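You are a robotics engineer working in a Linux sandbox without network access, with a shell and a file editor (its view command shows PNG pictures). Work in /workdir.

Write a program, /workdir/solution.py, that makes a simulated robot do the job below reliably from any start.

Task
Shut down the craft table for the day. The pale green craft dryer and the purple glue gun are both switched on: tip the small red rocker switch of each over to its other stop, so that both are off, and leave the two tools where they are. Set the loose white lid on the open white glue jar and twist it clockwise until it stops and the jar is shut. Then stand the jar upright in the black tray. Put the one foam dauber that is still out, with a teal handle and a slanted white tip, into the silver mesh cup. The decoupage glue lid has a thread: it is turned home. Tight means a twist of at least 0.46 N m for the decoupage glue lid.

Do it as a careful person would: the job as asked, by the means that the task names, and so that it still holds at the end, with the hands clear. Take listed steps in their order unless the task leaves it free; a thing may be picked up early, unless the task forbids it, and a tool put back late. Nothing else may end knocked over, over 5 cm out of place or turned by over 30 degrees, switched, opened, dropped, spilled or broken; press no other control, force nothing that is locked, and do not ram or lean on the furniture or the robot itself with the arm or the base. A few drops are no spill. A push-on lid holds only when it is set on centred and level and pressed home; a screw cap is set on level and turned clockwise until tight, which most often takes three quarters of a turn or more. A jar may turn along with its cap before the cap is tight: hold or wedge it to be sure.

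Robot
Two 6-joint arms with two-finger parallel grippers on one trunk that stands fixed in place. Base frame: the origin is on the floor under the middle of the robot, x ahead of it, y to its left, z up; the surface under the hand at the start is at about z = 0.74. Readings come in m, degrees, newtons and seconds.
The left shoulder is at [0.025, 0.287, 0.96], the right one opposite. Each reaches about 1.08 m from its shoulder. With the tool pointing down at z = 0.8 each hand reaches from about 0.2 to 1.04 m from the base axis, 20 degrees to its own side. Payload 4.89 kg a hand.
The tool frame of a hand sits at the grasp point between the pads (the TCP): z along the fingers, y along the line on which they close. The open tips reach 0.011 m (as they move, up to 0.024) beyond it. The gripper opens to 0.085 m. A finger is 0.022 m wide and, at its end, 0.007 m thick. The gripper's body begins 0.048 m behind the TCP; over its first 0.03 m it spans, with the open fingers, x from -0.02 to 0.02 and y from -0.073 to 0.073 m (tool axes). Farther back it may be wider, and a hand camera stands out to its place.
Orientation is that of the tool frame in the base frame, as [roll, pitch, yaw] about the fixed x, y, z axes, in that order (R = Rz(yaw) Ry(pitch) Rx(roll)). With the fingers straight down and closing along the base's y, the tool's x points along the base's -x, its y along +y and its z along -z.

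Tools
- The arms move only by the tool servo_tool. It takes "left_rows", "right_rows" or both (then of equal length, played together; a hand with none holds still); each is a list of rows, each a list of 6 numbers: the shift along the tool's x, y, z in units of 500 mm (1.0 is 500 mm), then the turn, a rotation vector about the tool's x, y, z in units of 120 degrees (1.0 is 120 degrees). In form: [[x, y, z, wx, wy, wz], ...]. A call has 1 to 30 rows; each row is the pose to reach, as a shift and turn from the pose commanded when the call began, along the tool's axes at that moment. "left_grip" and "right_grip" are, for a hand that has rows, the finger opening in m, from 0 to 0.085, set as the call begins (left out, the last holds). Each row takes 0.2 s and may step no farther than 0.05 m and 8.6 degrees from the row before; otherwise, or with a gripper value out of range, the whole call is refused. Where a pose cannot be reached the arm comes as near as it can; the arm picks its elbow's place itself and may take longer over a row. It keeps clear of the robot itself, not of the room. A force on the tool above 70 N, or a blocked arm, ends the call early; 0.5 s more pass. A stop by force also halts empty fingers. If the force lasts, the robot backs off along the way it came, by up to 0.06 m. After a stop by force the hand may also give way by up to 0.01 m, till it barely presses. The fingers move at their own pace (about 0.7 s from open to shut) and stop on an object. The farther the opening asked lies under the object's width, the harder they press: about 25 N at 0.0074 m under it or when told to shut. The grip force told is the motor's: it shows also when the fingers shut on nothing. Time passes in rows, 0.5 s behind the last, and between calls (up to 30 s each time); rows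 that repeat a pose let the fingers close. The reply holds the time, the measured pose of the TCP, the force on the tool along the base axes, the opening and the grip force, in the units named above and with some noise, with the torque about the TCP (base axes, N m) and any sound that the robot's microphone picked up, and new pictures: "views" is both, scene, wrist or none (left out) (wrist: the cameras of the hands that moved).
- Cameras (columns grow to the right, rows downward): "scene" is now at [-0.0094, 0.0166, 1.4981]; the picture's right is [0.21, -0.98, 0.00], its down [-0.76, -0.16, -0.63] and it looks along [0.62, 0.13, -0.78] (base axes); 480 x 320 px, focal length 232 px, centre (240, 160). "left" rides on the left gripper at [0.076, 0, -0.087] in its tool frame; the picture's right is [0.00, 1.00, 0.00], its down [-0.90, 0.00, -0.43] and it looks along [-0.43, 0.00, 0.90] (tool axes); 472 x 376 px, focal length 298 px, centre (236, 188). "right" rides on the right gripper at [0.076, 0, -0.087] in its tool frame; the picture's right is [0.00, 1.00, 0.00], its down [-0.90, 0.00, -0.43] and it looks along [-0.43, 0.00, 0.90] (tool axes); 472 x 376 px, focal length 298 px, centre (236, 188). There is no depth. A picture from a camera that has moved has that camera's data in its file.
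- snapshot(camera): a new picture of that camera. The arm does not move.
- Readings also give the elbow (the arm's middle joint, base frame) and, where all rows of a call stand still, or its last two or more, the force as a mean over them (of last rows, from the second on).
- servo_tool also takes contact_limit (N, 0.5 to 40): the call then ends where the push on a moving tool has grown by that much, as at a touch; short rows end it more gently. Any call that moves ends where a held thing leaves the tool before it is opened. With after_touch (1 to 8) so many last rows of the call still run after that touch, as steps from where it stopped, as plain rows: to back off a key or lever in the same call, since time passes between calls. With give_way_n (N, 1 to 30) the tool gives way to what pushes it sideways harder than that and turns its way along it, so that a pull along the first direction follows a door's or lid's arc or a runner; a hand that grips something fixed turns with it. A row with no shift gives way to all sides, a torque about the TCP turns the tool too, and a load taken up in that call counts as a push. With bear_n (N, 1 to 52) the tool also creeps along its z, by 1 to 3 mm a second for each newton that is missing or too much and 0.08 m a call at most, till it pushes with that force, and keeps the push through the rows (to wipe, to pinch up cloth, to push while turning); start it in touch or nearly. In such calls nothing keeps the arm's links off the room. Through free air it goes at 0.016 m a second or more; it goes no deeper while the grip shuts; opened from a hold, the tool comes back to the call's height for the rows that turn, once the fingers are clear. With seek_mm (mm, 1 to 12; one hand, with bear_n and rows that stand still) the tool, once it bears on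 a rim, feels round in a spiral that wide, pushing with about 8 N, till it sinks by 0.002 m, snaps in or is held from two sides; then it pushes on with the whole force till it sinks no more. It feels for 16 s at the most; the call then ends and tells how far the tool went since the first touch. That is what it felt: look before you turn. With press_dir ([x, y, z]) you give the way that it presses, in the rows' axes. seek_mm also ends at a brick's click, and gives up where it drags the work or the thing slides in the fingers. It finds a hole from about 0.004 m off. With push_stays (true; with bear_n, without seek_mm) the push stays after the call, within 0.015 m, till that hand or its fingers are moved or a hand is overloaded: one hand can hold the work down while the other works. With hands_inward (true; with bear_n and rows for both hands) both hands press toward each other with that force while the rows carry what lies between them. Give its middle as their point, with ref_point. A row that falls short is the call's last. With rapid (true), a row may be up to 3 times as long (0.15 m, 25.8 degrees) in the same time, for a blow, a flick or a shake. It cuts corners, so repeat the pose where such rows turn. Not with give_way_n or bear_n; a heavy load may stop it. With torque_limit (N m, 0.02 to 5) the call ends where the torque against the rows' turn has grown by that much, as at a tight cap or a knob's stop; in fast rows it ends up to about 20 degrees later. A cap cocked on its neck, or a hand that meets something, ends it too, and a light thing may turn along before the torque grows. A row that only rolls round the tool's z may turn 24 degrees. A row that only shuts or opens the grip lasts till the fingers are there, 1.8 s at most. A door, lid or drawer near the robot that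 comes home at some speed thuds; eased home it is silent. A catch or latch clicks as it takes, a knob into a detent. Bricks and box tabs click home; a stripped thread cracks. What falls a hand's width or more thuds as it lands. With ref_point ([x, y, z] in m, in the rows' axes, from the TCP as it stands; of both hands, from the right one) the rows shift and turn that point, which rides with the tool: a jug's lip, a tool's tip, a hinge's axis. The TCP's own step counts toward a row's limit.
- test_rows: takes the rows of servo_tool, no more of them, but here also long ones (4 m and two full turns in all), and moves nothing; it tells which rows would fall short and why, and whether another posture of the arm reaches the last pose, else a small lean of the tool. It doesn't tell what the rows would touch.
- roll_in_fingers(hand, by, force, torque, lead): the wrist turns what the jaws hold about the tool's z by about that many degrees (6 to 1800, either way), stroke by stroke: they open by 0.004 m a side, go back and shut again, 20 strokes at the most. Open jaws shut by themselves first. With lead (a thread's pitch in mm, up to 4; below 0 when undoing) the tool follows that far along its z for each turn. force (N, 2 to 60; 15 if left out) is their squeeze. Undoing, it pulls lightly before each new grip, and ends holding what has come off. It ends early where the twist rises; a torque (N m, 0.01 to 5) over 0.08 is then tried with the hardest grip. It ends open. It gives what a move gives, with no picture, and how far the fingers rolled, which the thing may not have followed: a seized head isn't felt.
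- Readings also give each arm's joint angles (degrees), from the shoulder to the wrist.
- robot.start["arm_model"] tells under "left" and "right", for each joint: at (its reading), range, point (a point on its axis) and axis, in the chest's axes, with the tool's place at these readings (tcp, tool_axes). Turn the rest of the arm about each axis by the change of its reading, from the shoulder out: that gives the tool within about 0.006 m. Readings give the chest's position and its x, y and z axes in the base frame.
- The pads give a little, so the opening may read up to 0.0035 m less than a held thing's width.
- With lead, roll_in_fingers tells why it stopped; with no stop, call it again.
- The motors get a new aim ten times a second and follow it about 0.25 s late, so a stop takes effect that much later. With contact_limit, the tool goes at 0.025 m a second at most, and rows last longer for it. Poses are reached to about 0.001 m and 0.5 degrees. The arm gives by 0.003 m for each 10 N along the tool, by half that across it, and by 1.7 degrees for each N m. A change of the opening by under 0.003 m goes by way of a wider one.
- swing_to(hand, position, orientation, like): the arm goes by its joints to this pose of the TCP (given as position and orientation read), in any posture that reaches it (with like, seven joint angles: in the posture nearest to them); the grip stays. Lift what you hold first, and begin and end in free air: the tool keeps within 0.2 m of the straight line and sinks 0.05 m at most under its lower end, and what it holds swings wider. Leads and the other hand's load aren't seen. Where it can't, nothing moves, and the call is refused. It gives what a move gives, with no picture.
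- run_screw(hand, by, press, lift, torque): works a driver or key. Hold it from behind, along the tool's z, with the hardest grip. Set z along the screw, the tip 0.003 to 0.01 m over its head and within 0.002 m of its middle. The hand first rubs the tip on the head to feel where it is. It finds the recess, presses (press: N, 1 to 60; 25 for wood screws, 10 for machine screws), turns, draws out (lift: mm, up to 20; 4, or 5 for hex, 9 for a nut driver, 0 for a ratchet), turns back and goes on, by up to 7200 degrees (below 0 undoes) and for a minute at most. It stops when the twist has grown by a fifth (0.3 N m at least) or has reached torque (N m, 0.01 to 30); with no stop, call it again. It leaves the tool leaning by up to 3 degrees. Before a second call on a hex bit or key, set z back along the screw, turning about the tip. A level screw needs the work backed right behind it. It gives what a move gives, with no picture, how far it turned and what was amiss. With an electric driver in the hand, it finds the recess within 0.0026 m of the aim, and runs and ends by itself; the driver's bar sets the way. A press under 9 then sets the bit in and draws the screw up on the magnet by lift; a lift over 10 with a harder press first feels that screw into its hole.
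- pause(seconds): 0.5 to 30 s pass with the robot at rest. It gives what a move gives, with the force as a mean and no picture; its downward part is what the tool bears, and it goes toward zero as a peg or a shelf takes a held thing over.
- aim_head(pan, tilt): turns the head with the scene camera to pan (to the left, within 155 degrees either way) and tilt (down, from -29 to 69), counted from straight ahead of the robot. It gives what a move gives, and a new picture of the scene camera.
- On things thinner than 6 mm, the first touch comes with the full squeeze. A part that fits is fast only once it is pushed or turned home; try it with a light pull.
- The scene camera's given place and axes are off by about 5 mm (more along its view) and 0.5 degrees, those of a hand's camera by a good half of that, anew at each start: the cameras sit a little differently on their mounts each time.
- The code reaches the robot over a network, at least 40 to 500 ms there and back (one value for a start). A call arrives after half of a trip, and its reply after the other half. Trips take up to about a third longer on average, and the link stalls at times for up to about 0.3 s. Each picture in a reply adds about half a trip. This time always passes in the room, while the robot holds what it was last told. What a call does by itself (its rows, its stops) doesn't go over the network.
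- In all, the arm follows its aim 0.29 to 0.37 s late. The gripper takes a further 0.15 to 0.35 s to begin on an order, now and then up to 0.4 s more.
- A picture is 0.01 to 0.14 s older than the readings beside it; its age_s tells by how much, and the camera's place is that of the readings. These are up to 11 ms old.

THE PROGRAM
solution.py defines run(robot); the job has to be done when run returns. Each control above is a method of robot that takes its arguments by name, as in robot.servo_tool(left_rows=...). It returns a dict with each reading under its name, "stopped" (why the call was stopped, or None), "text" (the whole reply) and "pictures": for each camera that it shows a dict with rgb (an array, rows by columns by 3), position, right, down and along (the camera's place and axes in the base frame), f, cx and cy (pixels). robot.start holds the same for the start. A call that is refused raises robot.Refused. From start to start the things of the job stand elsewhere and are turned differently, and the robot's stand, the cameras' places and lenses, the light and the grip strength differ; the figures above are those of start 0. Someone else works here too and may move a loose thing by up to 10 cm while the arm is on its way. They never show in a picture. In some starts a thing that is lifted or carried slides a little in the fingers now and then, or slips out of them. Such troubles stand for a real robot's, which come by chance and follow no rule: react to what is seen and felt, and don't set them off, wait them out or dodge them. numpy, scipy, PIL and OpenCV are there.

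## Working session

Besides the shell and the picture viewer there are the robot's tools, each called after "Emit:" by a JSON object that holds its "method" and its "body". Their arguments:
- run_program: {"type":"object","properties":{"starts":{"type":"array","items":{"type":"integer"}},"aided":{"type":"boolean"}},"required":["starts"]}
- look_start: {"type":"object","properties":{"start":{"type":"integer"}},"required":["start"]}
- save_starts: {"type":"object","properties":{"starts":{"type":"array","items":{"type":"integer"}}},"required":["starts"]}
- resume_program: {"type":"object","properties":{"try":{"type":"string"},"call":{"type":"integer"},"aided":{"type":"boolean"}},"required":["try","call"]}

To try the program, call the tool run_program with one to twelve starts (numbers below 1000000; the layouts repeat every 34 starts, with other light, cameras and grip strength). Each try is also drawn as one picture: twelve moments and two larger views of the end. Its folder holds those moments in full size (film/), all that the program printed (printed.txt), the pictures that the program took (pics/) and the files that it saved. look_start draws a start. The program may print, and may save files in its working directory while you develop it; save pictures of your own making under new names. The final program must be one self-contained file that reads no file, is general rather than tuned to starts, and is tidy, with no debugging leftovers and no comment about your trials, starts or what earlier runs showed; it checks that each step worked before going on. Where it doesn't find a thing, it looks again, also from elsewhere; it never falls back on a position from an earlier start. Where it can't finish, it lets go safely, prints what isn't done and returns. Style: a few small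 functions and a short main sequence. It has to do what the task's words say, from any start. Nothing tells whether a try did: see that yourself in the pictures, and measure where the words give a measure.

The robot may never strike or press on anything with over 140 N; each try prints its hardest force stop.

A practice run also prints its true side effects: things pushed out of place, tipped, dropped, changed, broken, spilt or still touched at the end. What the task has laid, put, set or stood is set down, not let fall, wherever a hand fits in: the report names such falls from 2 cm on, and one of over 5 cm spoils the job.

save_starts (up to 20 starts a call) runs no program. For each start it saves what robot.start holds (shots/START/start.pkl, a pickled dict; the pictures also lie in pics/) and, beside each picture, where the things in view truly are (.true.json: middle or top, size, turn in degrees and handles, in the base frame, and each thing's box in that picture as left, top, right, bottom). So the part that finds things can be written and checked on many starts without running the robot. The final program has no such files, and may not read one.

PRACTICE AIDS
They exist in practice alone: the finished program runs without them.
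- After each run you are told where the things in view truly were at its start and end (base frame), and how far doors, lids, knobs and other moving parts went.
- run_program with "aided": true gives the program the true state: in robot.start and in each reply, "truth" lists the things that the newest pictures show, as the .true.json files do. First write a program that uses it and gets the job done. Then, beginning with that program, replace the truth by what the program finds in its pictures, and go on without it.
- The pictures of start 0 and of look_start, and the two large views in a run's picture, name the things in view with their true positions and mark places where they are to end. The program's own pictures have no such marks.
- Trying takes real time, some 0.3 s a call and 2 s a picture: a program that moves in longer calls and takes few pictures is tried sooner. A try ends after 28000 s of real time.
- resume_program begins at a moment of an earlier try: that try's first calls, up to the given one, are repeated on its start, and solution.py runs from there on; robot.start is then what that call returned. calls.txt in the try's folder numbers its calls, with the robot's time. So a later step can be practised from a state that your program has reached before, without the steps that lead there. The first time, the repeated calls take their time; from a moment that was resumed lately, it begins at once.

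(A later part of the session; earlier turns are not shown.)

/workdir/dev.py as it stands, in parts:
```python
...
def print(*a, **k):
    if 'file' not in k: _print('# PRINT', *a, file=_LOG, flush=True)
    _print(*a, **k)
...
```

```bash
cd /workdir; cat solution.py | sed -n 420,760p
```

```text
            turn = Rotation.from_matrix(self.axes.T @ axes).as_rotvec(degrees=True)
            count = min(29, 1 + int(max(np.linalg.norm(shift) / (0.004 if touch else 0.035), np.linalg.norm(turn) / 8)))
            rows = [np.r_[shift / 0.5, turn / 120] * min(k / count, 1) for k in range(1, count + 2)]
            stopped = self.servo(rows, **options)
            if self.load and (self.read("finger_force") < 1 or self.width < self.load[0] - 0.008):
                self.load = None
                raise Setback("it slipped out of the fingers")
            if stopped and "left the tool" in stopped and not self.load:
                continue
            if stopped and not touch:
                raise Setback(stopped)
            if stopped or np.linalg.norm(position - self.position) < 0.015:
                return bool(stopped)
        raise Setback(f"the {self.side} arm fell short")

    def settle(self, position, axes, **options):
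        """Goes to a pose gently and corrects what error is left."""
        for _ in range(3):
            if self.move(position, axes, touch=5, **options):
                raise Setback("something is in the hand's way")
            if np.linalg.norm(position - self.position) < 0.001 and abs(axes - self.axes).max() < 0.012:
                break

    def over(self, place, axes, height):
        """The point above a place, drawn in towards the trunk as far as the arm needs to reach it."""
        points = [above(place * share, height) for share in np.arange(1, 0.85, -0.015)]
        return next((point for point in points if self.reaches(point, axes)), points[0])

    def travel(self, position, axes, grip=None, height=0.23):
        """Goes up, across over everything on the table, and down."""
        height = max(height, position[2] - TABLE)
        if self.position[2] < TABLE + height - 0.02:
            self.move(self.over(self.position, self.axes, min(height, 0.23)))
        if np.trace(self.axes.T @ axes) < 0.5:
            self.move(above((self.position + position) / 2 * [0.85, 1, 1], height + 0.03), tool())
        self.move(self.over(position, axes, height), axes, grip=grip)
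        if np.linalg.norm(position - self.position) > 0.005:
            self.move(position, axes)

    def swing(self, position, axes, posture):
        joints = self.joints_for(position, axes, posture)
        angles = Rotation.from_matrix(axes).as_euler("xyz", degrees=True).tolist()
        if joints is None or self.note(self.robot.swing_to(
                hand=self.side, position=position.tolist(), orientation=angles, like=joints.tolist()), position):
            raise Setback(f"the {self.side} arm cannot turn its wrist over")

    def grip(self, width):
        self.load = None
        self.servo(np.zeros((4, 6)), grip=width)

    def take(self, position, axes, hold):
        """Goes to a thing, closes on it and remembers where it was taken from."""
        self.settle(position, axes, grip=hold.opening)
        self.grip(hold.squeeze)
        if abs(self.width - hold.width) > 0.007 or self.read("finger_force") < 1.5:
            raise Setback("the fingers did not get hold of it")
        self.load = self.width, self.position, self.axes

    def look(self):
        self.servo(np.zeros((1, 6)), views="wrist")
        view = View(self.reply["pictures"][self.side])
        if self.mount is not None:
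            view.eye += self.mount @ view.axes
        return view

    def park(self):
        """Puts back what the hand still carries, lets go and goes home."""
        if self.load:
            _, position, axes = self.load
            self.travel(position + 0.02 * UP, axes)
            self.move(position - 0.003 * UP, touch=3)
        if np.linalg.norm(self.position - self.home) < 0.01:
            return
        if self.read("finger_force") > 1 and self.width > 0.005:
            self.grip(min(self.width + 0.025, OPEN))
        if self.read("joint angles")[5] < 0:
            if self.position[2] < TABLE + 0.1:
                self.move(self.position - 0.08 * self.axes[:, 2])
            self.move(above(self.position, 0.3))
            self.swing(self.home, tool(), UPRIGHT)
        elif self.position[2] < TABLE + 0.1 and self.axes[2, 2] > -0.8:
            self.move(self.position - 0.1 * self.axes[:, 2])
        self.travel(self.home, tool(), grip=OPEN)


# ---------------------------------------------------------------- the table

# x, y to the arm's own side, lean: where each camera looks from in a survey
STATIONS = [(0.35, 0.33, 15), (0.40, 0.22, -15), (0.35, 0.11, 5), (0.54, 0.13, -10),
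            (0.62, 0.32, -10), (0.76, 0.12, -5), (0.86, 0.30, 5)]
# Per tool, from its rocker: the nose (colour, height, distance), the rocker's face (upward), the lamp (rearward
# + 1j * sideways) and the rods that make up its body (rearward and height of both ends, radius).
TOOLS = {
    "dryer": dict(nose=("black", 0.045, 0.06), top=0.0005, lamp=-0.0207 + 0.002j,
                  rods=[(-0.09, 0.028, 0.09, 0.028, 0.027)]),
    "gun": dict(nose=("orange", 0.066, 0.16), top=0.0028, lamp=-0.0035 - 0.019j,
                rods=[(-0.037, 0.106, -0.14, 0.07, 0.019), (-0.02, 0.113, 0.028, 0.133, 0.004),
                      (-0.034, 0.015, -0.05, 0.09, 0.013)]),
}
# name: (radius, height) of the row of balls that stands for it
STANDING = {"open jar": (0.03, 0.085), "capped jar": (0.03, 0.085), "dauber": (0.02, 0.088), "cup": (0.05, 0.075)}


def rod(a, b, radius):
    """A row of balls (x, y, z, radius)."""
    count = 2 + int(np.linalg.norm(b - a) / radius * 1.5)
    return np.c_[np.linspace(a, b, count), np.full(count, radius)]


class Table:
    """What is known about the things on the table, and how the hands get at them."""

    def __init__(self, robot):
        self.arms = [Arm(robot, "left"), Arm(robot, "right")]
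        self.views, self.places, self.yaws = [], {}, {}
        self.setbacks, self.chance = 0, np.random.default_rng(0)

    def other(self, arm):
        return self.arms[self.arms[0] is arm]

    def clear_hands(self):
        for arm in sorted(self.arms, key=lambda arm: -arm.position[2]):
            arm.park()

    def survey(self):
        """Looks the whole table over, after each setback from other places."""
        self.clear_hands()
        self.views, self.places = [], {}
        offset = 0.05 * heading(135 * self.setbacks) * (self.setbacks > 0)
        for arm in self.arms:
            views = []
            for x, y, lean in STATIONS:
                arm.travel(np.array([x, arm.sign * y, 1.08]) + offset, tool(0, lean), grip=OPEN)
                views.append(arm.look())
            if arm.mount is None:
                arm.mount = views[-1].axes @ arm.axes @ mount_error(views, arm.position, arm.axes)
                for view in views:
                    view.eye += arm.mount @ view.axes
            self.views += views
            arm.park()
        scores = {name: self.spot(name, self.views, np.array([0.7, 0, 0]), 0.55) for name in LOOKS}
        self.places.pop(min(["open jar", "capped jar"], key=scores.get), None)

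    def spot(self, name, views, middle, reach):
        """Notes where the views show a thing, or that they don't, and returns its likeness.

        A fainter likeness will do at the very place where the thing is expected."""
        like, height, least = LOOKS[name]
        places, score = likeness(views, like, height, middle, reach)
        score *= places[..., 0] > 0.25
        if name in self.places:
            off = apart(places, self.places[name])
            if score.max() < least or (score * (off < 0.012)).max() > 0.6 * score.max():
                score, least = score * (off < 0.04), 0.4 * least
        for other in MISTAKEN.get(name, []):
            if other in self.places:
                score *= apart(places, self.places[other]) > 0.06
        self.places.pop(name, None)
        place = peak(places, score, least)
        if place is not None and name in TOOLS:
            colour, raised, distance = TOOLS[name]["nose"]
            places, share = likeness(views + self.views, lambda plan: plan.share(colour, 0.012), raised, place, 0.2)
            nose = peak(places, share * (abs(apart(places, place) - distance) < 0.025), 0.1)
            if nose is None:
                return 0.0
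            self.yaws[name] = bearing(place - nose)
        if place is not None and name in LYING:
            place, self.yaws[name] = fit_lying(views + self.views, LYING[name], above(place, height), height)
        if place is not None:
            self.places[name] = above(place, height)
        return score.max()

    def find(self, name):
        if name not in self.places:
            raise Setback(f"the {name} is not to be seen")
        return self.places[name]

    def recheck(self, name, view):
        """Finds a thing afresh in a close view; tells whether it is still where it was thought to be."""
        before = self.find(name)
        self.spot(name, [view], before, 0.14)
        return apart(self.find(name), before) < 0.012

    def obstacles(self, but=()):
        balls = [np.zeros((1, 4))]
        for name, place in self.places.items():
            if name in STANDING and name not in but:
                radius, top = STANDING[name]
                balls.append(rod(above(place, 0.01), above(place, top), radius))
            for u, h, v, k, radius in TOOLS[name]["rods"] if name in TOOLS else []:
                rear = heading(self.yaws[name])
                balls.append(rod(above(place + u * rear, h), above(place + v * rear, k), radius))
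        return np.vstack(balls)

    def crowding(self, points, balls):
        """A cost for points near known things, or low down where no view showed bare table behind them."""
        room = (cdist(points, balls[:, :3]) - balls[:, 3]).min()
        if room < 0.003:
            return np.inf
        low = points[points[:, 2] < TABLE + 0.13][None]
        unseen = np.sum(np.max([view.sample("bare", low) for view in self.views], 0) < 0.5) if low.size else 0
        return 1000 * max(0.016 - room, 0) + 0.1 * unseen

    def choose(self, options, opening, but=(), balls=None, also=None, posture=UPRIGHT):
        """The best of some (cost, arm, position, axes) that the arm reaches with room for its hand and wrist.

        After setbacks chance has a say, so that the same thing isn't tried again and again."""
        balls = self.obstacles(but) if balls is None else np.vstack([self.obstacles(but), balls])
        shape = hand_points(opening)
        rated = []
        for cost, arm, position, axes in options:
            points = position + shape @ axes.T
            if points[shape[:, 2] < -0.04, 2].min() > TABLE + 0.013:
                cost += self.crowding(points, balls) + self.chance.uniform(0, self.setbacks)
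                rated.append((cost, arm, position, axes))
        least, best = np.inf, None
        for cost, *pose in sorted(rated, key=lambda option: option[0]):
            if cost >= least:
                break
            joints = pose[0].joints_for(*pose[1:], posture)
            if joints is not None and (also is None or also(*pose)):
                links = pose[0].kinematics(joints)[2][3:]
                cost += self.crowding(np.linspace(links[:-1], links[1:], 20).reshape(-1, 3) - 0.055 * UP, balls)
                if cost < least:
                    least, best = cost, pose
        if best is None:
            raise Setback("no hand can get there")
        return best

    def approach(self, name, plan, back, aside=0.0, height=0.23):
        """Brings a hand to just short of its planned pose and looks; follows the thing if it has been moved."""
        for _ in range(4):
            arm, position, axes = plan(self.find(name))
            self.other(arm).park()
            arm.travel(position + axes @ [aside, 0, -back], axes, height=height)
            view = arm.look()
            if self.recheck(name, view):
                return arm, axes, view
        raise Setback(f"the {name} does not stay in one place")


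# ---------------------------------------------------------------- the steps

# The twist in N m at which the lid is left, well over the 0.46 that counts as tight.
TIGHT = 0.7
# Heights of the tool in its holds, and how far beyond it the middle of the shut pads lies.
SEATED, ON_LID, ON_JAR, ON_FOAM, BESIDE_JAR = 0.112, 0.0245, 0.074, 0.078, 0.054
PAD = 0.011
YAWS = range(-90, 91, 15)
# name: (its name when fallen, how it is held, height of the held point before and after a quarter turn)
FALLEN = {"lid": ("upturned lid", BY_LID, 0.017, LID_RADIUS),
          "capped jar": ("lying jar", BY_JAR, JAR_RADIUS, 0.045),
          "dauber": ("lying dauber", BY_HANDLE, 0.017, 0.02)}


def awkwardness(arm, place, yaw, lean=0, roll=0):
    """A cost that favours the nearer arm and a plain, upright hand."""
    return -20 * arm.sign * place[1] + 0.02 * abs(yaw) + 0.15 * lean + 0.02 * abs(roll)


def press_position(rocker, yaw, axes):
    """Where the tool is when its lowest fingertip corner is just over the raised end of a rocker."""
    corners = grid([-0.01, 0.01], [-0.007, 0.007], [0.024]) @ axes.T
    weight = np.exp(-corners[:, 2] / 0.001 + corners[:, 2].min() / 0.001)
    return rocker + 0.008 * heading(yaw) + 0.008 * UP - weight @ corners / weight.sum()


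def lamp_lit(view, name, rocker, yaw):
    """Whether the tool's lamp glows, orange or green."""
    lamp = TOOLS[name]["lamp"] * np.exp(1j * np.radians(yaw))
    return view.sample("lamp", rocker + level(lamp + np.outer(np.linspace(0.001, 0.004, 7), TURNS))).mean() > 0.15


def plan_press(table, rocker, rear):
    """A pose that tips a rocker with the shut fingers, clear of the tool's body."""
    options = []
    for yaw, lean, roll in grid(range(-100, 101, 10), range(12, 61, 8), range(-165, 181, 15)):
        axes = tool(yaw, lean, roll)
        position = press_position(rocker, rear, axes)
        options += [(awkwardness(arm, rocker, yaw, lean, roll), arm, position, axes) for arm in table.arms]
    return table.choose(options, 0.0, also=lambda arm, at, axes: arm.reaches(at - 0.13 * axes[:, 2], axes))


def switch_off(table, name):
    """Presses the raised end of a tool's rocker and makes sure that its lamp has gone out."""
    arm, axes, view = table.approach(name, lambda rocker: plan_press(table, rocker, table.yaws[name]), 0.13)
    lookout, yaw = arm.position, table.yaws[name]
    rocker = fit_rocker(view, table.find(name), yaw, TOOLS[name]["top"])
    position = press_position(rocker, yaw, axes)
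    arm.grip(0.0)
    arm.move(position - 0.09 * axes[:, 2], axes)
    arm.settle(position, axes)
    touched = arm.move(position - 0.016 * UP, touch=4)
    clicked = "click" in arm.reply["text"]
    arm.move(position, axes)
    arm.move(lookout, axes)
    if lamp_lit(arm.look(), name, rocker, yaw):
        raise Setback("its lamp is still lit")
    if not (clicked or touched and table.setbacks):
        raise Setback("its rocker did not click")
    arm.park()


def level_options(table, place, height, yaws=YAWS):
    return [(awkwardness(arm, place, yaw), arm, above(place, height), tool(yaw)) for arm in table.arms for yaw in yaws]


def free_place(table, but):
    """The place in the middle of the table that has the most bare room around it."""
    places, bare = likeness(table.views, lambda plan: plan.share("bare", 0.1), 0, np.array([0.52, 0, 0]), 0.18)
    places, balls = places.reshape(-1, 3), table.obstacles([but])
    room = (cdist(places, balls[:, :3]) - balls[:, 3]).min(1)
    return places[np.argmax(bare.ravel() * ramp(room, 0, 0.14))]


def carry(arm, start, axes, end, end_axes, hold):
    """Takes a thing by a point on its axis and sets that point down elsewhere, turning it with the hand."""
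    arm.take(start - PAD * axes[:, 2], axes, hold)
    height = start[2] - TABLE + (0.07 if apart(start, end) < 0.04 else 0.15)
    end = end - PAD * end_axes[:, 2]
    arm.travel(end + 0.025 * UP, end_axes, height=height)
    if not arm.move(end - 0.012 * UP, touch=3):
        raise Setback("it met no table")
    arm.grip(hold.opening)


def move_to_middle(table, name, height, hold):
    """Stands an upright thing on a free place that both hands can reach."""
    spot = free_place(table, name)
    arm, axes, _ = table.approach(name, lambda place: table.choose(
        level_options(table, place, height), hold.opening, but=[name]), 0.1, 0.06 * (name == "dauber"))
    arm.move(above(table.find(name), height + 0.06), axes)
    carry(arm, above(table.find(name), height - PAD), axes, above(spot, height - PAD), axes, hold)
    table.survey()


def stand_up(table, name):
    """Takes a fallen thing to a free place and tips it upright there; an upturned lid needs two quarter turns."""
    fallen, hold, low, high = FALLEN[name]
    spot = free_place(table, name)
    arm, axes, _ = table.approach(fallen, lambda place: table.choose(
```

```bash
cd /workdir; cat solution.py | sed -n 760,1060p
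```

```text
    arm, axes, _ = table.approach(fallen, lambda place: table.choose(
        level_options(table, place, low + PAD, [table.yaws[fallen]] if fallen in LYING else YAWS), hold.opening,
        but=[name], also=lambda arm, position, axes: arm.reaches(above(position, 0.2), axes)), 0.11, -0.02)
    options = [(0.01 * abs(yaw), arm, above(spot, 0.024), tool(yaw + 180, 55, 180)) for yaw in range(-75, 76, 15)]
    _, _, tipped = table.choose(options, OPEN, but=[name])
    yaw = bearing(-tipped[:, 2])
    axes = tool(table.yaws[fallen]) if fallen in LYING else axes
    carry(arm, above(table.find(fallen), low), axes, above(spot, low), tool(yaw), hold)
    carry(arm, above(spot, low), tool(yaw, 35), above(spot, high), tipped, hold)
    if name == "lid":
        carry(arm, above(spot, high) - 0.018 * heading(yaw), tool(yaw, 35), above(spot, low), tipped, hold)
    arm.grip(OPEN)
    arm.move(above(arm.position, 0.15))
    table.survey()


def seat_lid(arm, mouth, axes):
    """Lowers the lid onto the jar's mouth, feeling round it if it lands on the rim."""
    for offset in [0, 1, -1, 1j, -1j, 1 + 1j, -1 - 1j, 1 - 1j, -1 + 1j, 2, -2, 2j, -2j]:
        aim = mouth + 0.0016 * (offset.real * axes[:, 0] + offset.imag * axes[:, 1])
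        arm.settle(above(aim, SEATED + 0.013), axes)
        if arm.move(above(aim, SEATED - 0.006), touch=3) and arm.position[2] < TABLE + SEATED + 0.005:
            return
        arm.move(above(aim, SEATED + 0.018), axes)
    raise Setback("the lid does not go on")


def set_lid(table):
    """Sets the lid on the jar, unless it is there already."""
    if "capped jar" in table.places and "open jar" not in table.places:
        return
    if "upturned lid" in table.places:
        stand_up(table, "lid")
    jar = table.find("open jar")
    arm, axes, view = table.approach("lid", lambda lid: table.choose(
        level_options(table, lid, ON_LID), 0.07, also=lambda arm, _, axes: arm.reaches(above(jar, 0.23), axes)), 0.09)
    lid = fit_circle(view, table.find("lid"))
    arm.take(above(lid, ON_LID), axes, BY_LID)
    offset = (arm.position - lid) * [1, 1, 0]
    _, _, view = table.approach("open jar", lambda jar: (arm, above(jar, SEATED), axes), 0.04, -0.04, 0.15)
    mouth = fit_circle(view, table.find("open jar"), MOUTH_RADIUS, light=False)
    arm.move(above(mouth, SEATED + 0.03), axes)
    seat_lid(arm, mouth + offset, axes)
    arm.grip(0.07)
    arm.move(above(mouth, 0.21), axes, grip=OPEN)
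    table.places["capped jar"] = table.places.pop("open jar")
    if not table.recheck("capped jar", arm.look()):
        raise Setback("the lid does not sit on the jar")
    del table.places["lid"]


def twist_home(arm, lid, yaw):
    """Turns the lid clockwise, stroke by stroke, until it resists with the twist that makes it tight."""
    for stroke in range(8):
        arm.settle(above(lid, SEATED - min(stroke, 3) * 0.001), tool(yaw + 55), grip=0.064)
        slack = arm.read("ft_torque")[2]
        arm.grip(0.0)
        if abs(arm.width - 2 * LID_RADIUS) > 0.004:
            raise Setback("the fingers did not get hold of the lid")
        turned, twist, most = 0, 0, 0
        while turned < 105:
            step = np.clip((TIGHT - twist) / 0.035, 3, 110 - turned)
            arm.servo(np.array([[0, 0, 0, 0, 0, step / 120]] * 2), bear_n=4)
            turned, twist = turned + step, arm.read("ft_torque")[2] - slack
            most = max(most, twist)
            if twist >= TIGHT:
                return
        if most >= 0.85 * TIGHT:
            return
        arm.grip(0.064)
        arm.move(arm.aim, tool(yaw + 55))
    raise Setback("the lid keeps turning")


def plan_hold(table, jar):
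    """A pose that holds the jar from the side and leaves the other hand free to turn the lid."""
    def turner_fits(holder, position, axes):
        yaw, turner = bearing(axes[:, 2]), table.other(holder)
        return (all(turner.reaches(above(position, h), tool(yaw + a)) for h, a in grid([SEATED, 0.23], [-58, 58]))
                and holder.joints_for(position - 0.09 * axes[:, 2], axes, FLIPPED) is not None)

    options = [(0.05 * abs(yaw + 45 * arm.sign), arm, above(jar, BESIDE_JAR), tool(yaw, 78, 180))
               for arm in table.arms for yaw in range(-90, 91, 10)]
    return table.choose(options, OPEN, but=["capped jar"], also=turner_fits, posture=FLIPPED)


def look_at_lid(table, arm):
    """The exact middle of the lid on the jar under a hand."""
    view = arm.look()
    if not table.recheck("capped jar", view):
        raise Setback("the jar is not where it should be")
    return fit_circle(view, table.find("capped jar"))


def tighten_lid(table):
    """Holds the jar with one hand and twists the lid tight with the other."""
    set_lid(table)
    jar = table.find("capped jar")
    holder, position, axes = plan_hold(table, jar)
    turner, yaw, short = table.other(holder), bearing(axes[:, 2]), position - 0.09 * axes[:, 2]
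    table.clear_hands()
    holder.swing(short + 0.23 * UP, axes, FLIPPED)
    holder.move(short + 0.08 * UP, axes)
    holder.settle(short, axes)
    turner.travel(above(jar, 0.21), tool(yaw), height=0.3)
    holder.settle(above(look_at_lid(table, turner), BESIDE_JAR) + 0.003 * axes[:, 2], axes)
    holder.grip(0.0)
    if abs(holder.width - 2 * JAR_RADIUS) > 0.005:
        raise Setback("the fingers did not get hold of the jar")
    lid = look_at_lid(table, turner)
    turner.move(above(lid, 0.17), tool(yaw + 55))
    twist_home(turner, lid, yaw)
    table.clear_hands()


def check_tray(view, earlier, tray, yaw):
    """Makes sure that the tray's edges, as far as a jar over it leaves them in sight, are where they were."""
    outline, outward = (level(a * np.exp(1j * np.radians(yaw))) for a in rectangle(TRAY_SIZE))
    sides = tray + outline + np.multiply.outer([-0.012, 0.012], outward)
    now, before = (np.subtract(*v.sample("black", sides)) for v in (view, earlier))
    if np.average(now, weights=before.clip(0.01) * (outline @ view.axes[1] < -0.02)) < 0.6:
        raise Setback("the tray is not where it was")


def at_tray(table, place):
    return likeness(table.views, lambda plan: plan.share("black", 0.045, 0.03), 0.005, place, 0.004)[1].max() > 0.2


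def fetch_jar(table, arm, tray):
    """Takes the jar and carries it over the tray, no higher than the things on the way call for."""
    _, axes, view = table.approach("capped jar", lambda jar: table.choose(
        [option for option in level_options(table, jar, ON_JAR) if option[1] is arm], 0.08, but=["capped jar"]), 0.13)
    jar = fit_circle(view, table.find("capped jar"))
    arm.take(above(jar, ON_JAR), axes, BY_JAR)
    way = np.linspace(above(jar, 0.06), above(tray, 0.06), 30)
    balls = table.obstacles(but=["capped jar"])
    lift = 0.045 if (cdist(way, balls[:, :3]) - balls[:, 3]).min() > 0.055 else 0.125
    arm.move(above(jar, ON_JAR + lift))
    arm.move(above(tray, ON_JAR + lift))
    return axes


def stow_jar(table):
    """Stands the shut jar in the middle of the tray."""
    if table.setbacks and "capped jar" not in table.places and "open jar" not in table.places:
        stand_up(table, "capped jar")
    if table.setbacks and at_tray(table, table.find("capped jar")):
        move_to_middle(table, "capped jar", ON_JAR, BY_JAR)
    jar = table.find("capped jar")
    arm, _, tray_view = table.approach("tray", lambda tray: table.choose(
        level_options(table, tray, ON_JAR), 0.075, but=["capped jar"],
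        also=lambda arm, _, axes: arm.reaches(above(jar, 0.23), axes)), 0.17)
    tray, yaw = fit_tray(tray_view, table.find("tray"))
    axes = fetch_jar(table, arm, tray)
    check_tray(arm.look(), tray_view, tray, yaw)
    arm.move(above(tray, ON_JAR + 0.03), axes)
    if not arm.move(above(tray, ON_JAR - 0.01), touch=3):
        raise Setback("the jar met no floor")
    arm.grip(0.08)
    arm.move(above(tray, 0.24), axes)
    view = arm.look()
    table.places["capped jar"] = tray
    if not table.recheck("capped jar", view):
        raise Setback("the jar does not stand in the tray")
    check_tray(view, tray_view, tray, yaw)
    arm.park()


def tips_in_cup(views, cup):
    """The tops of the round daubers that are already in the cup."""
    heights = np.arange(0.068, 0.1, 0.005)
    maps = [likeness(views, like_tip, height, cup, 0.028) for height in heights]
    places = maps[0][0] + heights[:, None, None, None] * UP
    score = ndimage.gaussian_filter(np.array([score for _, score in maps]), (0, 1, 1))
    tips = []
    while score.max() > 0.45 and len(tips) < 2:
        tips.append(places[np.unravel_index(score.argmax(), score.shape)])
        score *= apart(places, tips[-1]) > 0.026
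    return tips


def headings(axes):
    """The same tool axes, swung round the vertical in steps."""
    return [Rotation.from_euler("z", angle, degrees=True).as_matrix() @ axes for angle in range(-135, 136, 15)]


def plan_drop(table, arm, cup, tips):
    """A pose that stands the dauber in the cup's free place with the fingers clear of the tips there.

    Also gives the way from the dauber's foot to the tool, in tool axes."""
    away = sum((cup - tip for tip in tips), np.zeros(3)) * [1, 1, 0]
    away /= np.linalg.norm(away) + 1e-6
    spot = above(cup + 0.02 * away, 0.004)
    rim = np.c_[above(cup, CUP_HEIGHT - 0.005) + (CUP_RADIUS + 0.012) * level(TURNS), np.full(len(TURNS), 0.008)]
    balls = np.vstack([rim] + [rod(above(tip, 0.03), tip - 0.004 * UP, DAUBER_RADIUS) for tip in tips])
    options = []
    for yaw, lean, askew, aside, short in grid([-25, 0, 25], range(0, 41, 10), range(-12, 13, 6),
                                               [0, 0.004], [0, 0.008, 0.016]):
        across = (bearing(away) + askew + 90) % 180 - 90
        axes = tool(yaw, lean, yaw - across)
        position = spot + aside * away + (ON_FOAM + short) * UP - 0.015 * axes[:, 2]
        options.append((awkwardness(arm, cup, yaw, lean) + 700 * short, arm, position, axes))

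    def gets_there(arm, position, axes):
        fetch = above(table.find("dauber"), 0.23)
        return arm.reaches(position + 0.125 * UP, axes) and any(arm.reaches(fetch, turned) for turned in headings(axes))
    _, position, axes = table.choose(options, 0.03, but=["cup", "dauber"], balls=balls, also=gets_there)
    return position, axes, np.r_[(position - spot)[:2], ON_FOAM - 0.015 * axes[2, 2]] @ axes


def fetch_dauber(table, arm, drop_axes, offset):
    """Takes the dauber by its foam tip, with the hand leaning as it will over the cup."""
    def looks_and_lifts(arm, position, axes):
        return all(arm.reaches(position + shift, axes) for shift in (axes @ [0.06, 0, -0.065], 0.12 * UP))

    _, axes, _ = table.approach("dauber", lambda dauber: table.choose(
        [(abs(axes - tool()).sum(), arm, above(dauber, 0) + axes @ offset, axes) for axes in headings(drop_axes)],
        0.06, but=["dauber"], also=looks_and_lifts), 0.065, 0.06)
    position = above(table.find("dauber"), 0) + axes @ offset
    arm.move(position - 0.05 * axes[:, 2], axes)
    arm.take(position, axes, BY_FOAM)


def lower_into_cup(arm, drop, axes):
    """Lowers the dauber to the cup's floor and lets go; shutting the fingers above it shows that it stayed."""
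    arm.move(drop + 0.11 * UP, axes)
    arm.move(drop, axes, touch=2.5)
    if arm.position[2] > drop[2] + 0.012:
        raise Setback("the dauber does not go into the cup")
    for _ in range(3):
        arm.grip(0.034)
        arm.move(drop + 0.04 * UP, axes, touch=10)
        arm.grip(0.0)
        if arm.width < 0.002:
            break
        arm.move(drop, axes, touch=2.5)
    arm.move(drop + 0.125 * UP, axes)


def stow_dauber(table):
    """Stands the dauber in the cup, beside those that are there."""
    if table.setbacks and "lying dauber" in table.places:
        stand_up(table, "dauber")
    arm = table.arms[int(table.find("cup")[1] < 0)]
    if not arm.reaches(above(table.find("dauber"), 0.25), tool(-45 * arm.sign, 10)):
        move_to_middle(table, "dauber", ON_FOAM + 0.01, BY_FOAM)
    _, _, view = table.approach("cup", lambda cup: (arm, arm.over(cup, tool(0, 5), 0.23), tool(0, 5)), 0.0)
    cup = table.find("cup")
    drop, axes, offset = plan_drop(table, arm, cup, tips_in_cup(3 * [view] + table.views, cup))
    fetch_dauber(table, arm, axes, offset)
    arm.travel(drop + 0.125 * UP, axes, height=0.24)
    if not table.recheck("cup", arm.look()):
        raise Setback("the cup has been moved")
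    lower_into_cup(arm, drop, axes)
    if table.spot("dauber", [arm.look()], cup, 0.14) > 0.3:
        raise Setback("the dauber is not in the cup")
    arm.park()


def find_all(table):
    for name in ("dryer", "gun", "lid", "open jar", "tray", "cup", "dauber"):
        table.find(name)


def attempt(table, step, tries=6):
    """Takes a step, and after each setback lets go, looks afresh and takes it again."""
    for table.setbacks in range(tries):
        try:
            if not table.views:
                table.survey()
            step(table)
            return True
        except (Setback, table.arms[0].robot.Refused) as reason:
            print("Setback:", reason)
            table.views = []
    return False


def run(robot):
    table = Table(robot)
    attempt(table, find_all, tries=2)
    chores = [[("switch off the craft dryer", lambda table: switch_off(table, "dryer"))],
              [("switch off the glue gun", lambda table: switch_off(table, "gun"))],
              [("set the lid on the jar", set_lid), ("twist the lid tight", tighten_lid),
               ("stand the jar in the tray", stow_jar)],
              [("put the dauber into the cup", stow_dauber)]]
    for steps in chores:
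        while steps and attempt(table, steps[0][1]):
            steps.pop(0)
    try:
        table.clear_hands()
    except (Setback, robot.Refused) as reason:
        print("The hands could not go home:", reason)
    left = [name for steps in chores for name, _ in steps]
    print("Not done: " + "; ".join(left) if left else "All done.")
```

View /workdir/runs/023_start24/film.png

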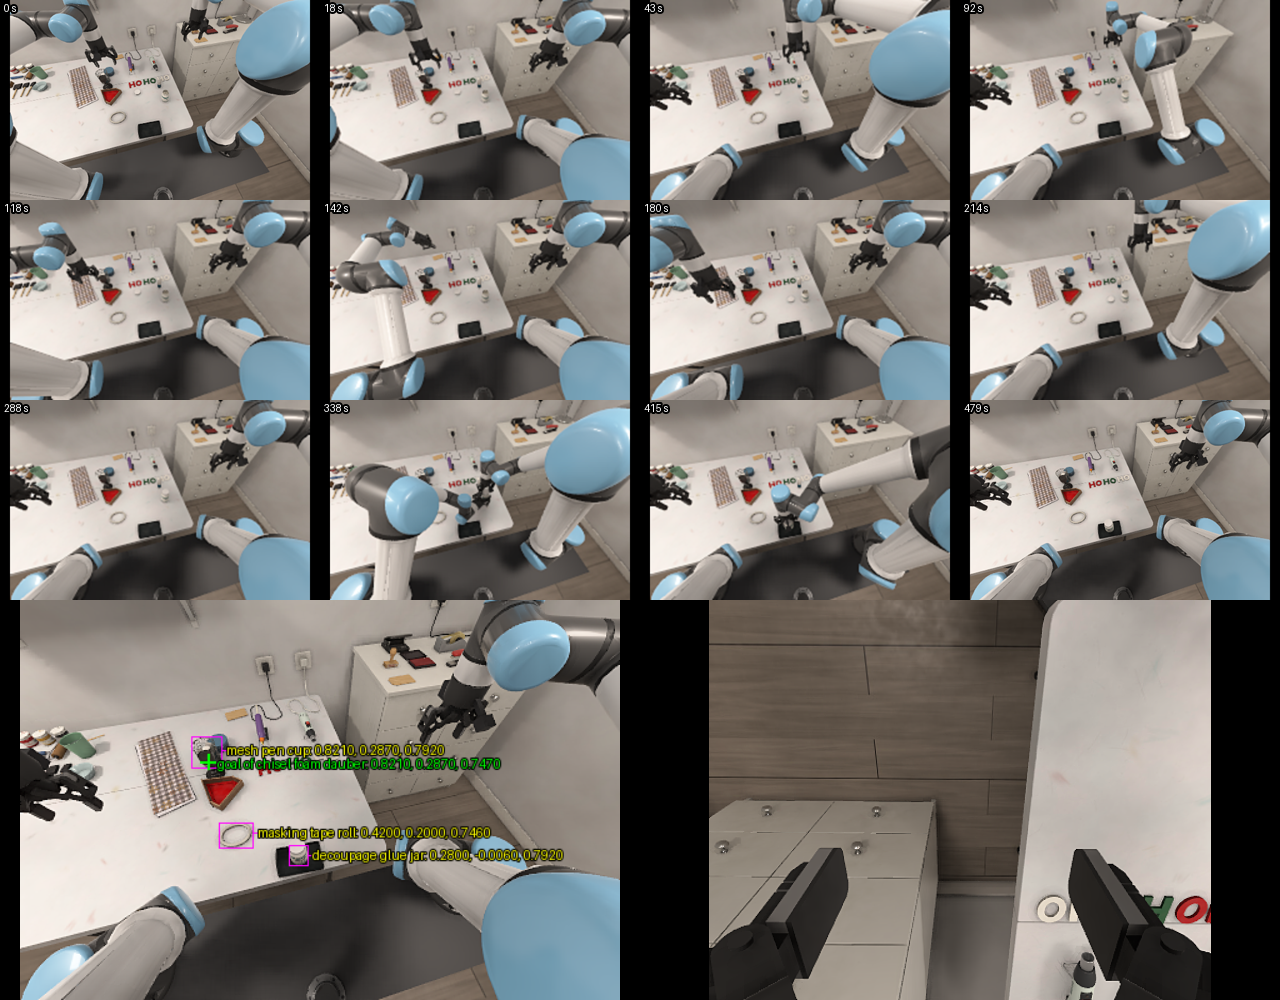

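```bash
cd /workdir; head -5 runs/023_start24/calls.txt | cut -c1-250; grep -n -i -E "left the tool|stopped|slip" runs/023_start24/calls.txt | cut -c1-250 | head -30; ls runs/023_start24/pics | grep png | tr '\n' ' '; echo; ls runs/023_start28/pics | grep png | tr '\n' ' '; echo; ls runs/023_start25/pics | grep png | tr '\n' ' '; ls runs/023_start24/film
```

```text
1 2.5 s servo_tool
2 4.2 s servo_tool
3 7.4 s servo_tool
4 8.9 s servo_tool
5 9.9 s servo_tool
000_left.png 000_right.png 000_scene.png 006_left.png 008_left.png 011_left.png 013_left.png 016_left.png 019_left.png 021_left.png 025_right.png 027_right.png 030_right.png 032_right.png 035_right.png 038_right.png 040_right.png 045_right.png 054_right.png 062_left.png 071_left.png 079_left.png 090_left.png 092_left.png 095_left.png 097_left.png 099_left.png 102_left.png 104_left.png 109_right.png 111_right.png 113_right.png 115_right.png 118_right.png 120_right.png 122_right.png 128_right.png 134_right.png 140_right.png 150_right.png 153_right.png 204_right.png 207_right.png 213_right.png 219_right.png 223_left.png 227_left.png 234_left.png 242_left.png 
000_left.png 000_right.png 000_scene.png 005_left.png 007_left.png 010_left.png 012_left.png 015_left.png 017_left.png 020_left.png 024_right.png 026_right.png 029_right.png 031_right.png 034_right.png 037_right.png 039_right.png 045_right.png 057_right.png 066_right.png 075_right.png 083_right.png 094_left.png 096_left.png 098_left.png 100_left.png 103_left.png 105_left.png 107_left.png 112_right.png 114_right.png 116_right.png 119_right.png 121_right.png 123_right.png 125_right.png 131_right.png 138_right.png 146_right.png 157_right.png 161_right.png 218_right.png 221_right.png 229_right.png 234_right.png 238_left.png 242_left.png 250_left.png 258_left.png 
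000_left.png 000_right.png 000_scene.png 005_left.png 007_left.png 010_left.png 012_left.png 015_left.png 018_left.png 020_left.png 024_right.png 026_right.png 029_right.png 031_right.png 034_right.png 037_right.png 039_right.png 046_right.png 055_right.png 063_left.png 074_left.png 082_right.png 089_right.png 099_right.png 109_left.png 115_left.png 166_right.png 170_right.png 178_right.png 183_right.png 188_left.png 191_left.png 201_left.png 213_left.png 215_left.png 217_left.png 220_left.png 222_left.png 224_left.png 226_left.png 229_right.png 231_right.png 234_right.png 236_right.png 238_right.png 240_right.png 242_right.png 247_left.png 250_left.png 257_left.png 265_left.png 00_0s.png
01_18s.png
02_43s.png
03_92s.png
04_118s.png
05_142s.png
06_180s.png
07_214s.png
08_288s.png
09_338s.png
10_415s.png
11_479s.png
```

```bash
cd /workdir; cat > /tmp/mont.py <<'E'
import sys,glob,os
from PIL import Image, ImageDraw
def mont(files,out,cols=5,s=0.62):
    W,H=int(472*s),int(376*s)
    rows=(len(files)+cols-1)//cols
    M=Image.new('RGB',(W*cols,H*rows))
    for i,f in enumerate(files):
        im=Image.open(f).convert('RGB').resize((W,H),Image.LANCZOS)
        ImageDraw.Draw(im).text((3,3),f.split('/')[1][4:]+' '+os.path.basename(f),fill=(255,255,0))
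        M.paste(im,(W*(i%cols),H*(i//cols)))
    M.save(out)
fs=[]
for n in range(24,34):
    p=sorted(glob.glob(f'runs/023_start{n}/pics/*.png'))
    print(n,[os.path.basename(x) for x in p[-14:]])
mont([f'runs/023_start24/pics/{x}.png' for x in '079_left 128_right 134_right 140_right 150_right 153_right 204_right 207_right 213_right 219_right'.split()]+[f'runs/023_start28/pics/{x}.png' for x in '083_right 131_right 138_right 146_right 157_right 161_right 218_right 221_right 229_right 234_right'.split()],'/tmp/m1.png')
mont([f'runs/023_start25/pics/{x}.png' for x in '188_left 191_left 201_left 247_left 250_left 257_left 265_left'.split()],'/tmp/m2.png',4,0.8)
E
python3 /tmp/mont.py; sed -n 76,90p runs/023_start24/calls.txt; sed -n 80,94p runs/023_start28/calls.txt
```

```text
24 ['122_right.png', '128_right.png', '134_right.png', '140_right.png', '150_right.png', '153_right.png', '204_right.png', '207_right.png', '213_right.png', '219_right.png', '223_left.png', '227_left.png', '234_left.png', '242_left.png']
25 ['222_left.png', '224_left.png', '226_left.png', '229_right.png', '231_right.png', '234_right.png', '236_right.png', '238_right.png', '240_right.png', '242_right.png', '247_left.png', '250_left.png', '257_left.png', '265_left.png']
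26 ['088_right.png', '096_right.png', '105_right.png', '117_right.png', '122_right.png', '178_right.png', '180_right.png', '183_right.png', '191_right.png', '197_right.png', '201_left.png', '204_left.png', '214_left.png', '222_left.png']
27 ['073_right.png', '081_right.png', '089_right.png', '096_right.png', '108_right.png', '114_right.png', '166_right.png', '169_right.png', '176_right.png', '181_right.png', '186_left.png', '189_left.png', '199_left.png', '207_left.png']
28 ['125_right.png', '131_right.png', '138_right.png', '146_right.png', '157_right.png', '161_right.png', '218_right.png', '221_right.png', '229_right.png', '234_right.png', '238_left.png', '242_left.png', '250_left.png', '258_left.png']
29 ['082_left.png', '089_left.png', '096_left.png', '106_right.png', '110_right.png', '162_left.png', '164_left.png', '167_left.png', '174_left.png', '180_left.png', '184_left.png', '187_left.png', '195_left.png', '203_left.png']
30 ['075_right.png', '083_right.png', '091_right.png', '099_right.png', '110_right.png', '114_right.png', '173_right.png', '176_right.png', '184_right.png', '189_right.png', '194_left.png', '197_left.png', '207_left.png', '215_left.png']
31 ['087_left.png', '096_left.png', '103_left.png', '114_right.png', '119_right.png', '174_left.png', '176_left.png', '179_left.png', '186_left.png', '191_left.png', '196_left.png', '199_left.png', '208_left.png', '216_left.png']
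32 ['071_right.png', '078_right.png', '086_right.png', '093_right.png', '103_right.png', '107_right.png', '163_left.png', '166_left.png', '174_left.png', '180_left.png', '184_left.png', '188_left.png', '195_left.png', '203_left.png']
33 ['074_left.png', '082_left.png', '089_left.png', '098_left.png', '111_left.png', '115_left.png', '171_right.png', '175_right.png', '182_right.png', '187_right.png', '192_left.png', '195_left.png', '203_left.png', '211_left.png']
76 185.5 s servo_tool
77 187.7 s servo_tool
78 188.6 s servo_tool
79 191.0 s servo_tool
80 192.0 s servo_tool
81 194.2 s servo_tool
82 195.1 s servo_tool
83 196.9 s servo_tool
84 200.9 s servo_tool
85 202.6 s servo_tool
86 203.6 s servo_tool
87 205.3 s servo_tool
88 206.3 s servo_tool
89 208.1 s servo_tool
90 209.0 s servo_tool
80 193.5 s servo_tool
81 194.4 s servo_tool
82 196.8 s servo_tool
83 197.7 s servo_tool
84 199.9 s servo_tool
85 200.8 s servo_tool
86 204.6 s servo_tool
87 205.8 s servo_tool
88 207.5 s servo_tool
89 208.4 s servo_tool
90 210.2 s servo_tool
91 211.1 s servo_tool
92 212.9 s servo_tool
93 213.8 s servo_tool
94 216.0 s servo_tool
```

View /tmp/m1.png

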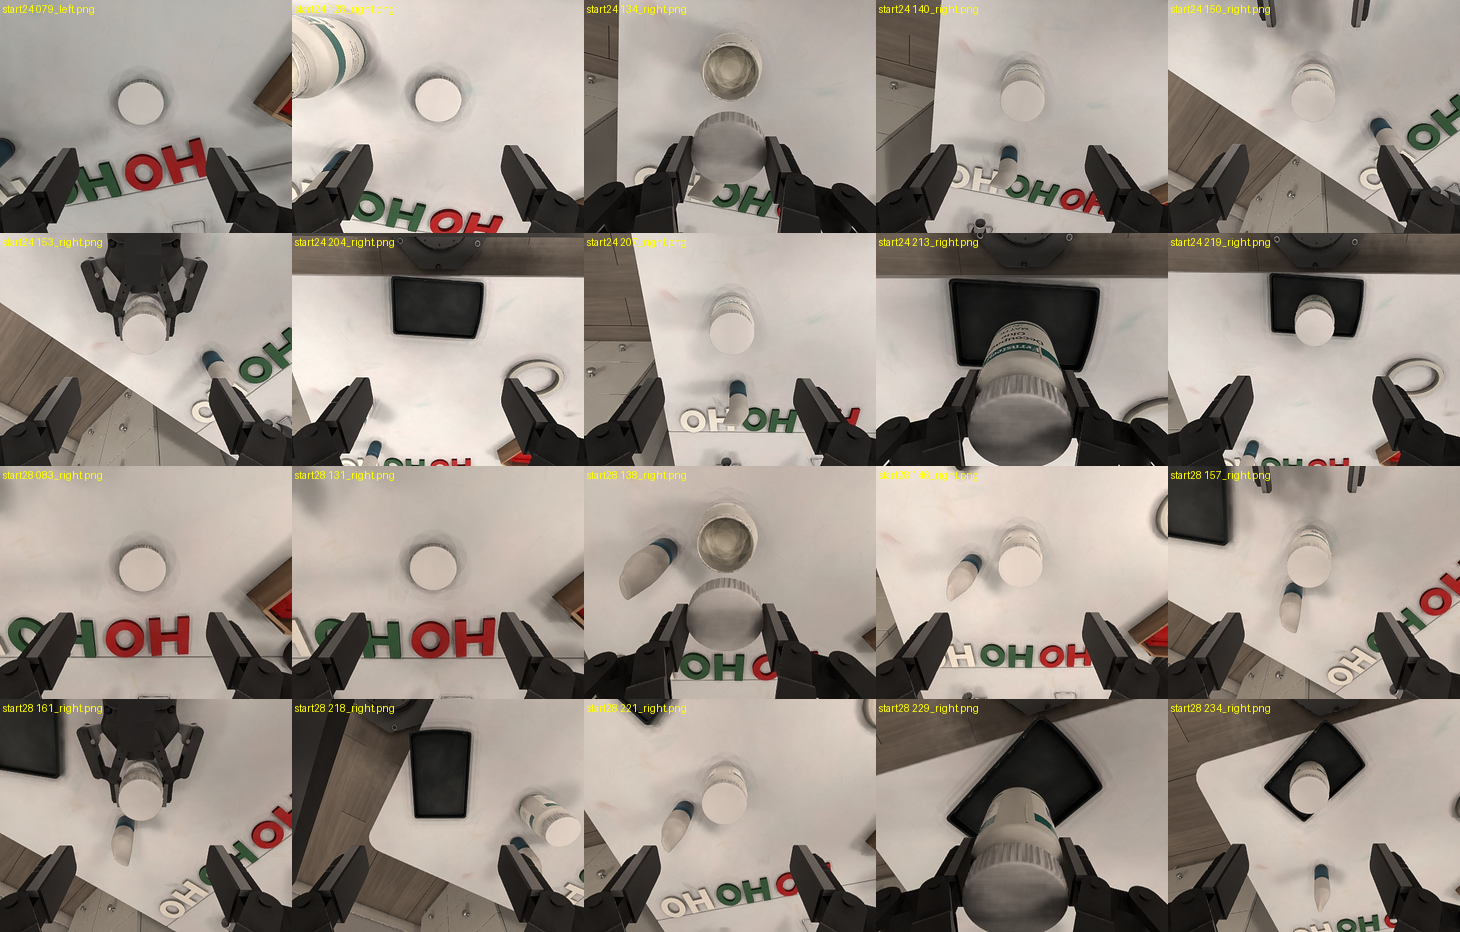

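View /tmp/m2.png

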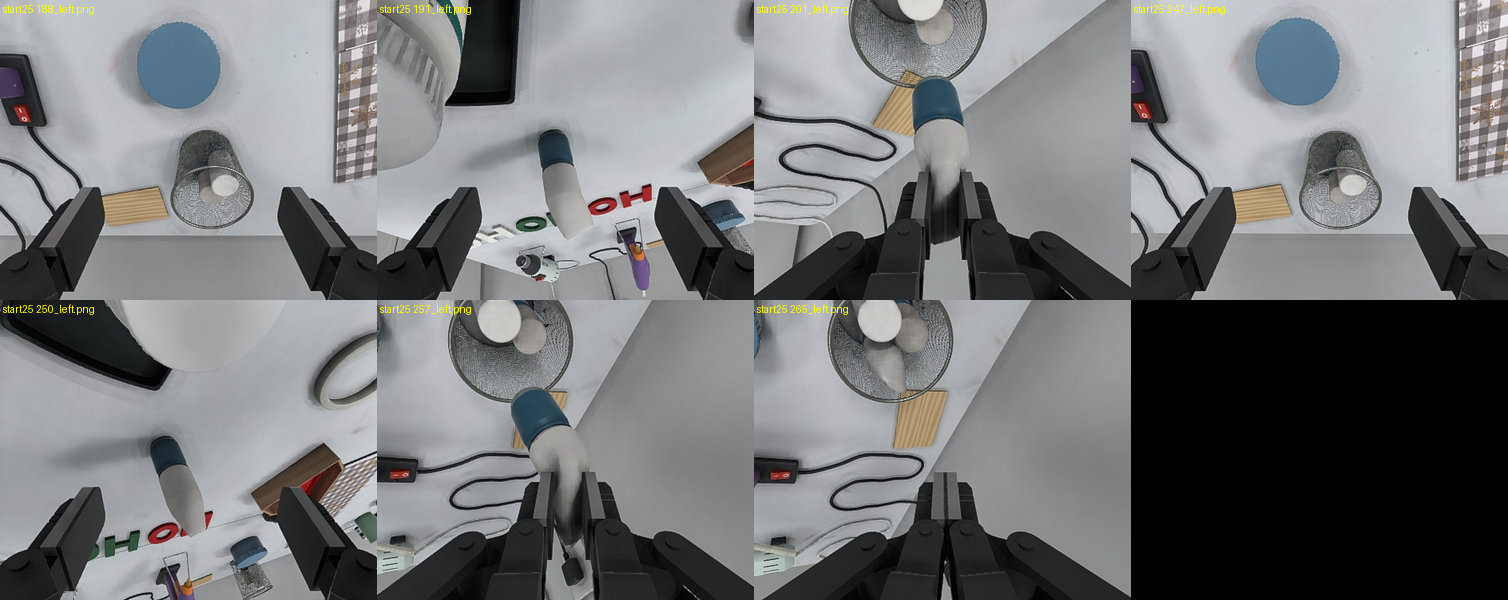

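```bash
cd /workdir; cat >> /tmp/mont.py <<'E'
J={24:('213_right','219_right'),25:('178_right','183_right'),26:('191_right','197_right'),27:('176_right','181_right'),28:('229_right','234_right'),29:('174_left','180_left'),30:('184_right','189_right'),31:('186_left','191_left'),32:('174_left','180_left'),33:('182_right','187_right')}
fs=[]
for grp in (range(24,29),range(29,34)):
    fs+=[f'runs/023_start{n}/pics/{J[n][1]}.png' for n in grp]
    fs+=[sorted(glob.glob(f'runs/023_start{n}/pics/*.png'))[-1] for n in grp]
mont(fs,'/tmp/m3.png',5,0.75)
R={24:('054_right','071_left')}
import re
for n in range(24,34):
    p=[os.path.basename(x) for x in sorted(glob.glob(f'runs/023_start{n}/pics/*.png'))]
    R[n]=(p[18][:-4],p[20][:-4])
fs=[]
for grp in (range(24,29),range(29,34)):
    for k in (0,1): fs+=[f'runs/023_start{n}/pics/{R[n][k]}.png' for n in grp]
mont(fs,'/tmp/m4.png',5,0.75)
E
python3 /tmp/mont.py >/dev/null; grep -n DAUBER_HEIGHT solution.py; python3 -m pyflakes solution.py 2>&1 | head
```

```text
15:DAUBER_RADIUS, DAUBER_HEIGHT = 0.0155, 0.098
python3.13: No module named pyflakes
```

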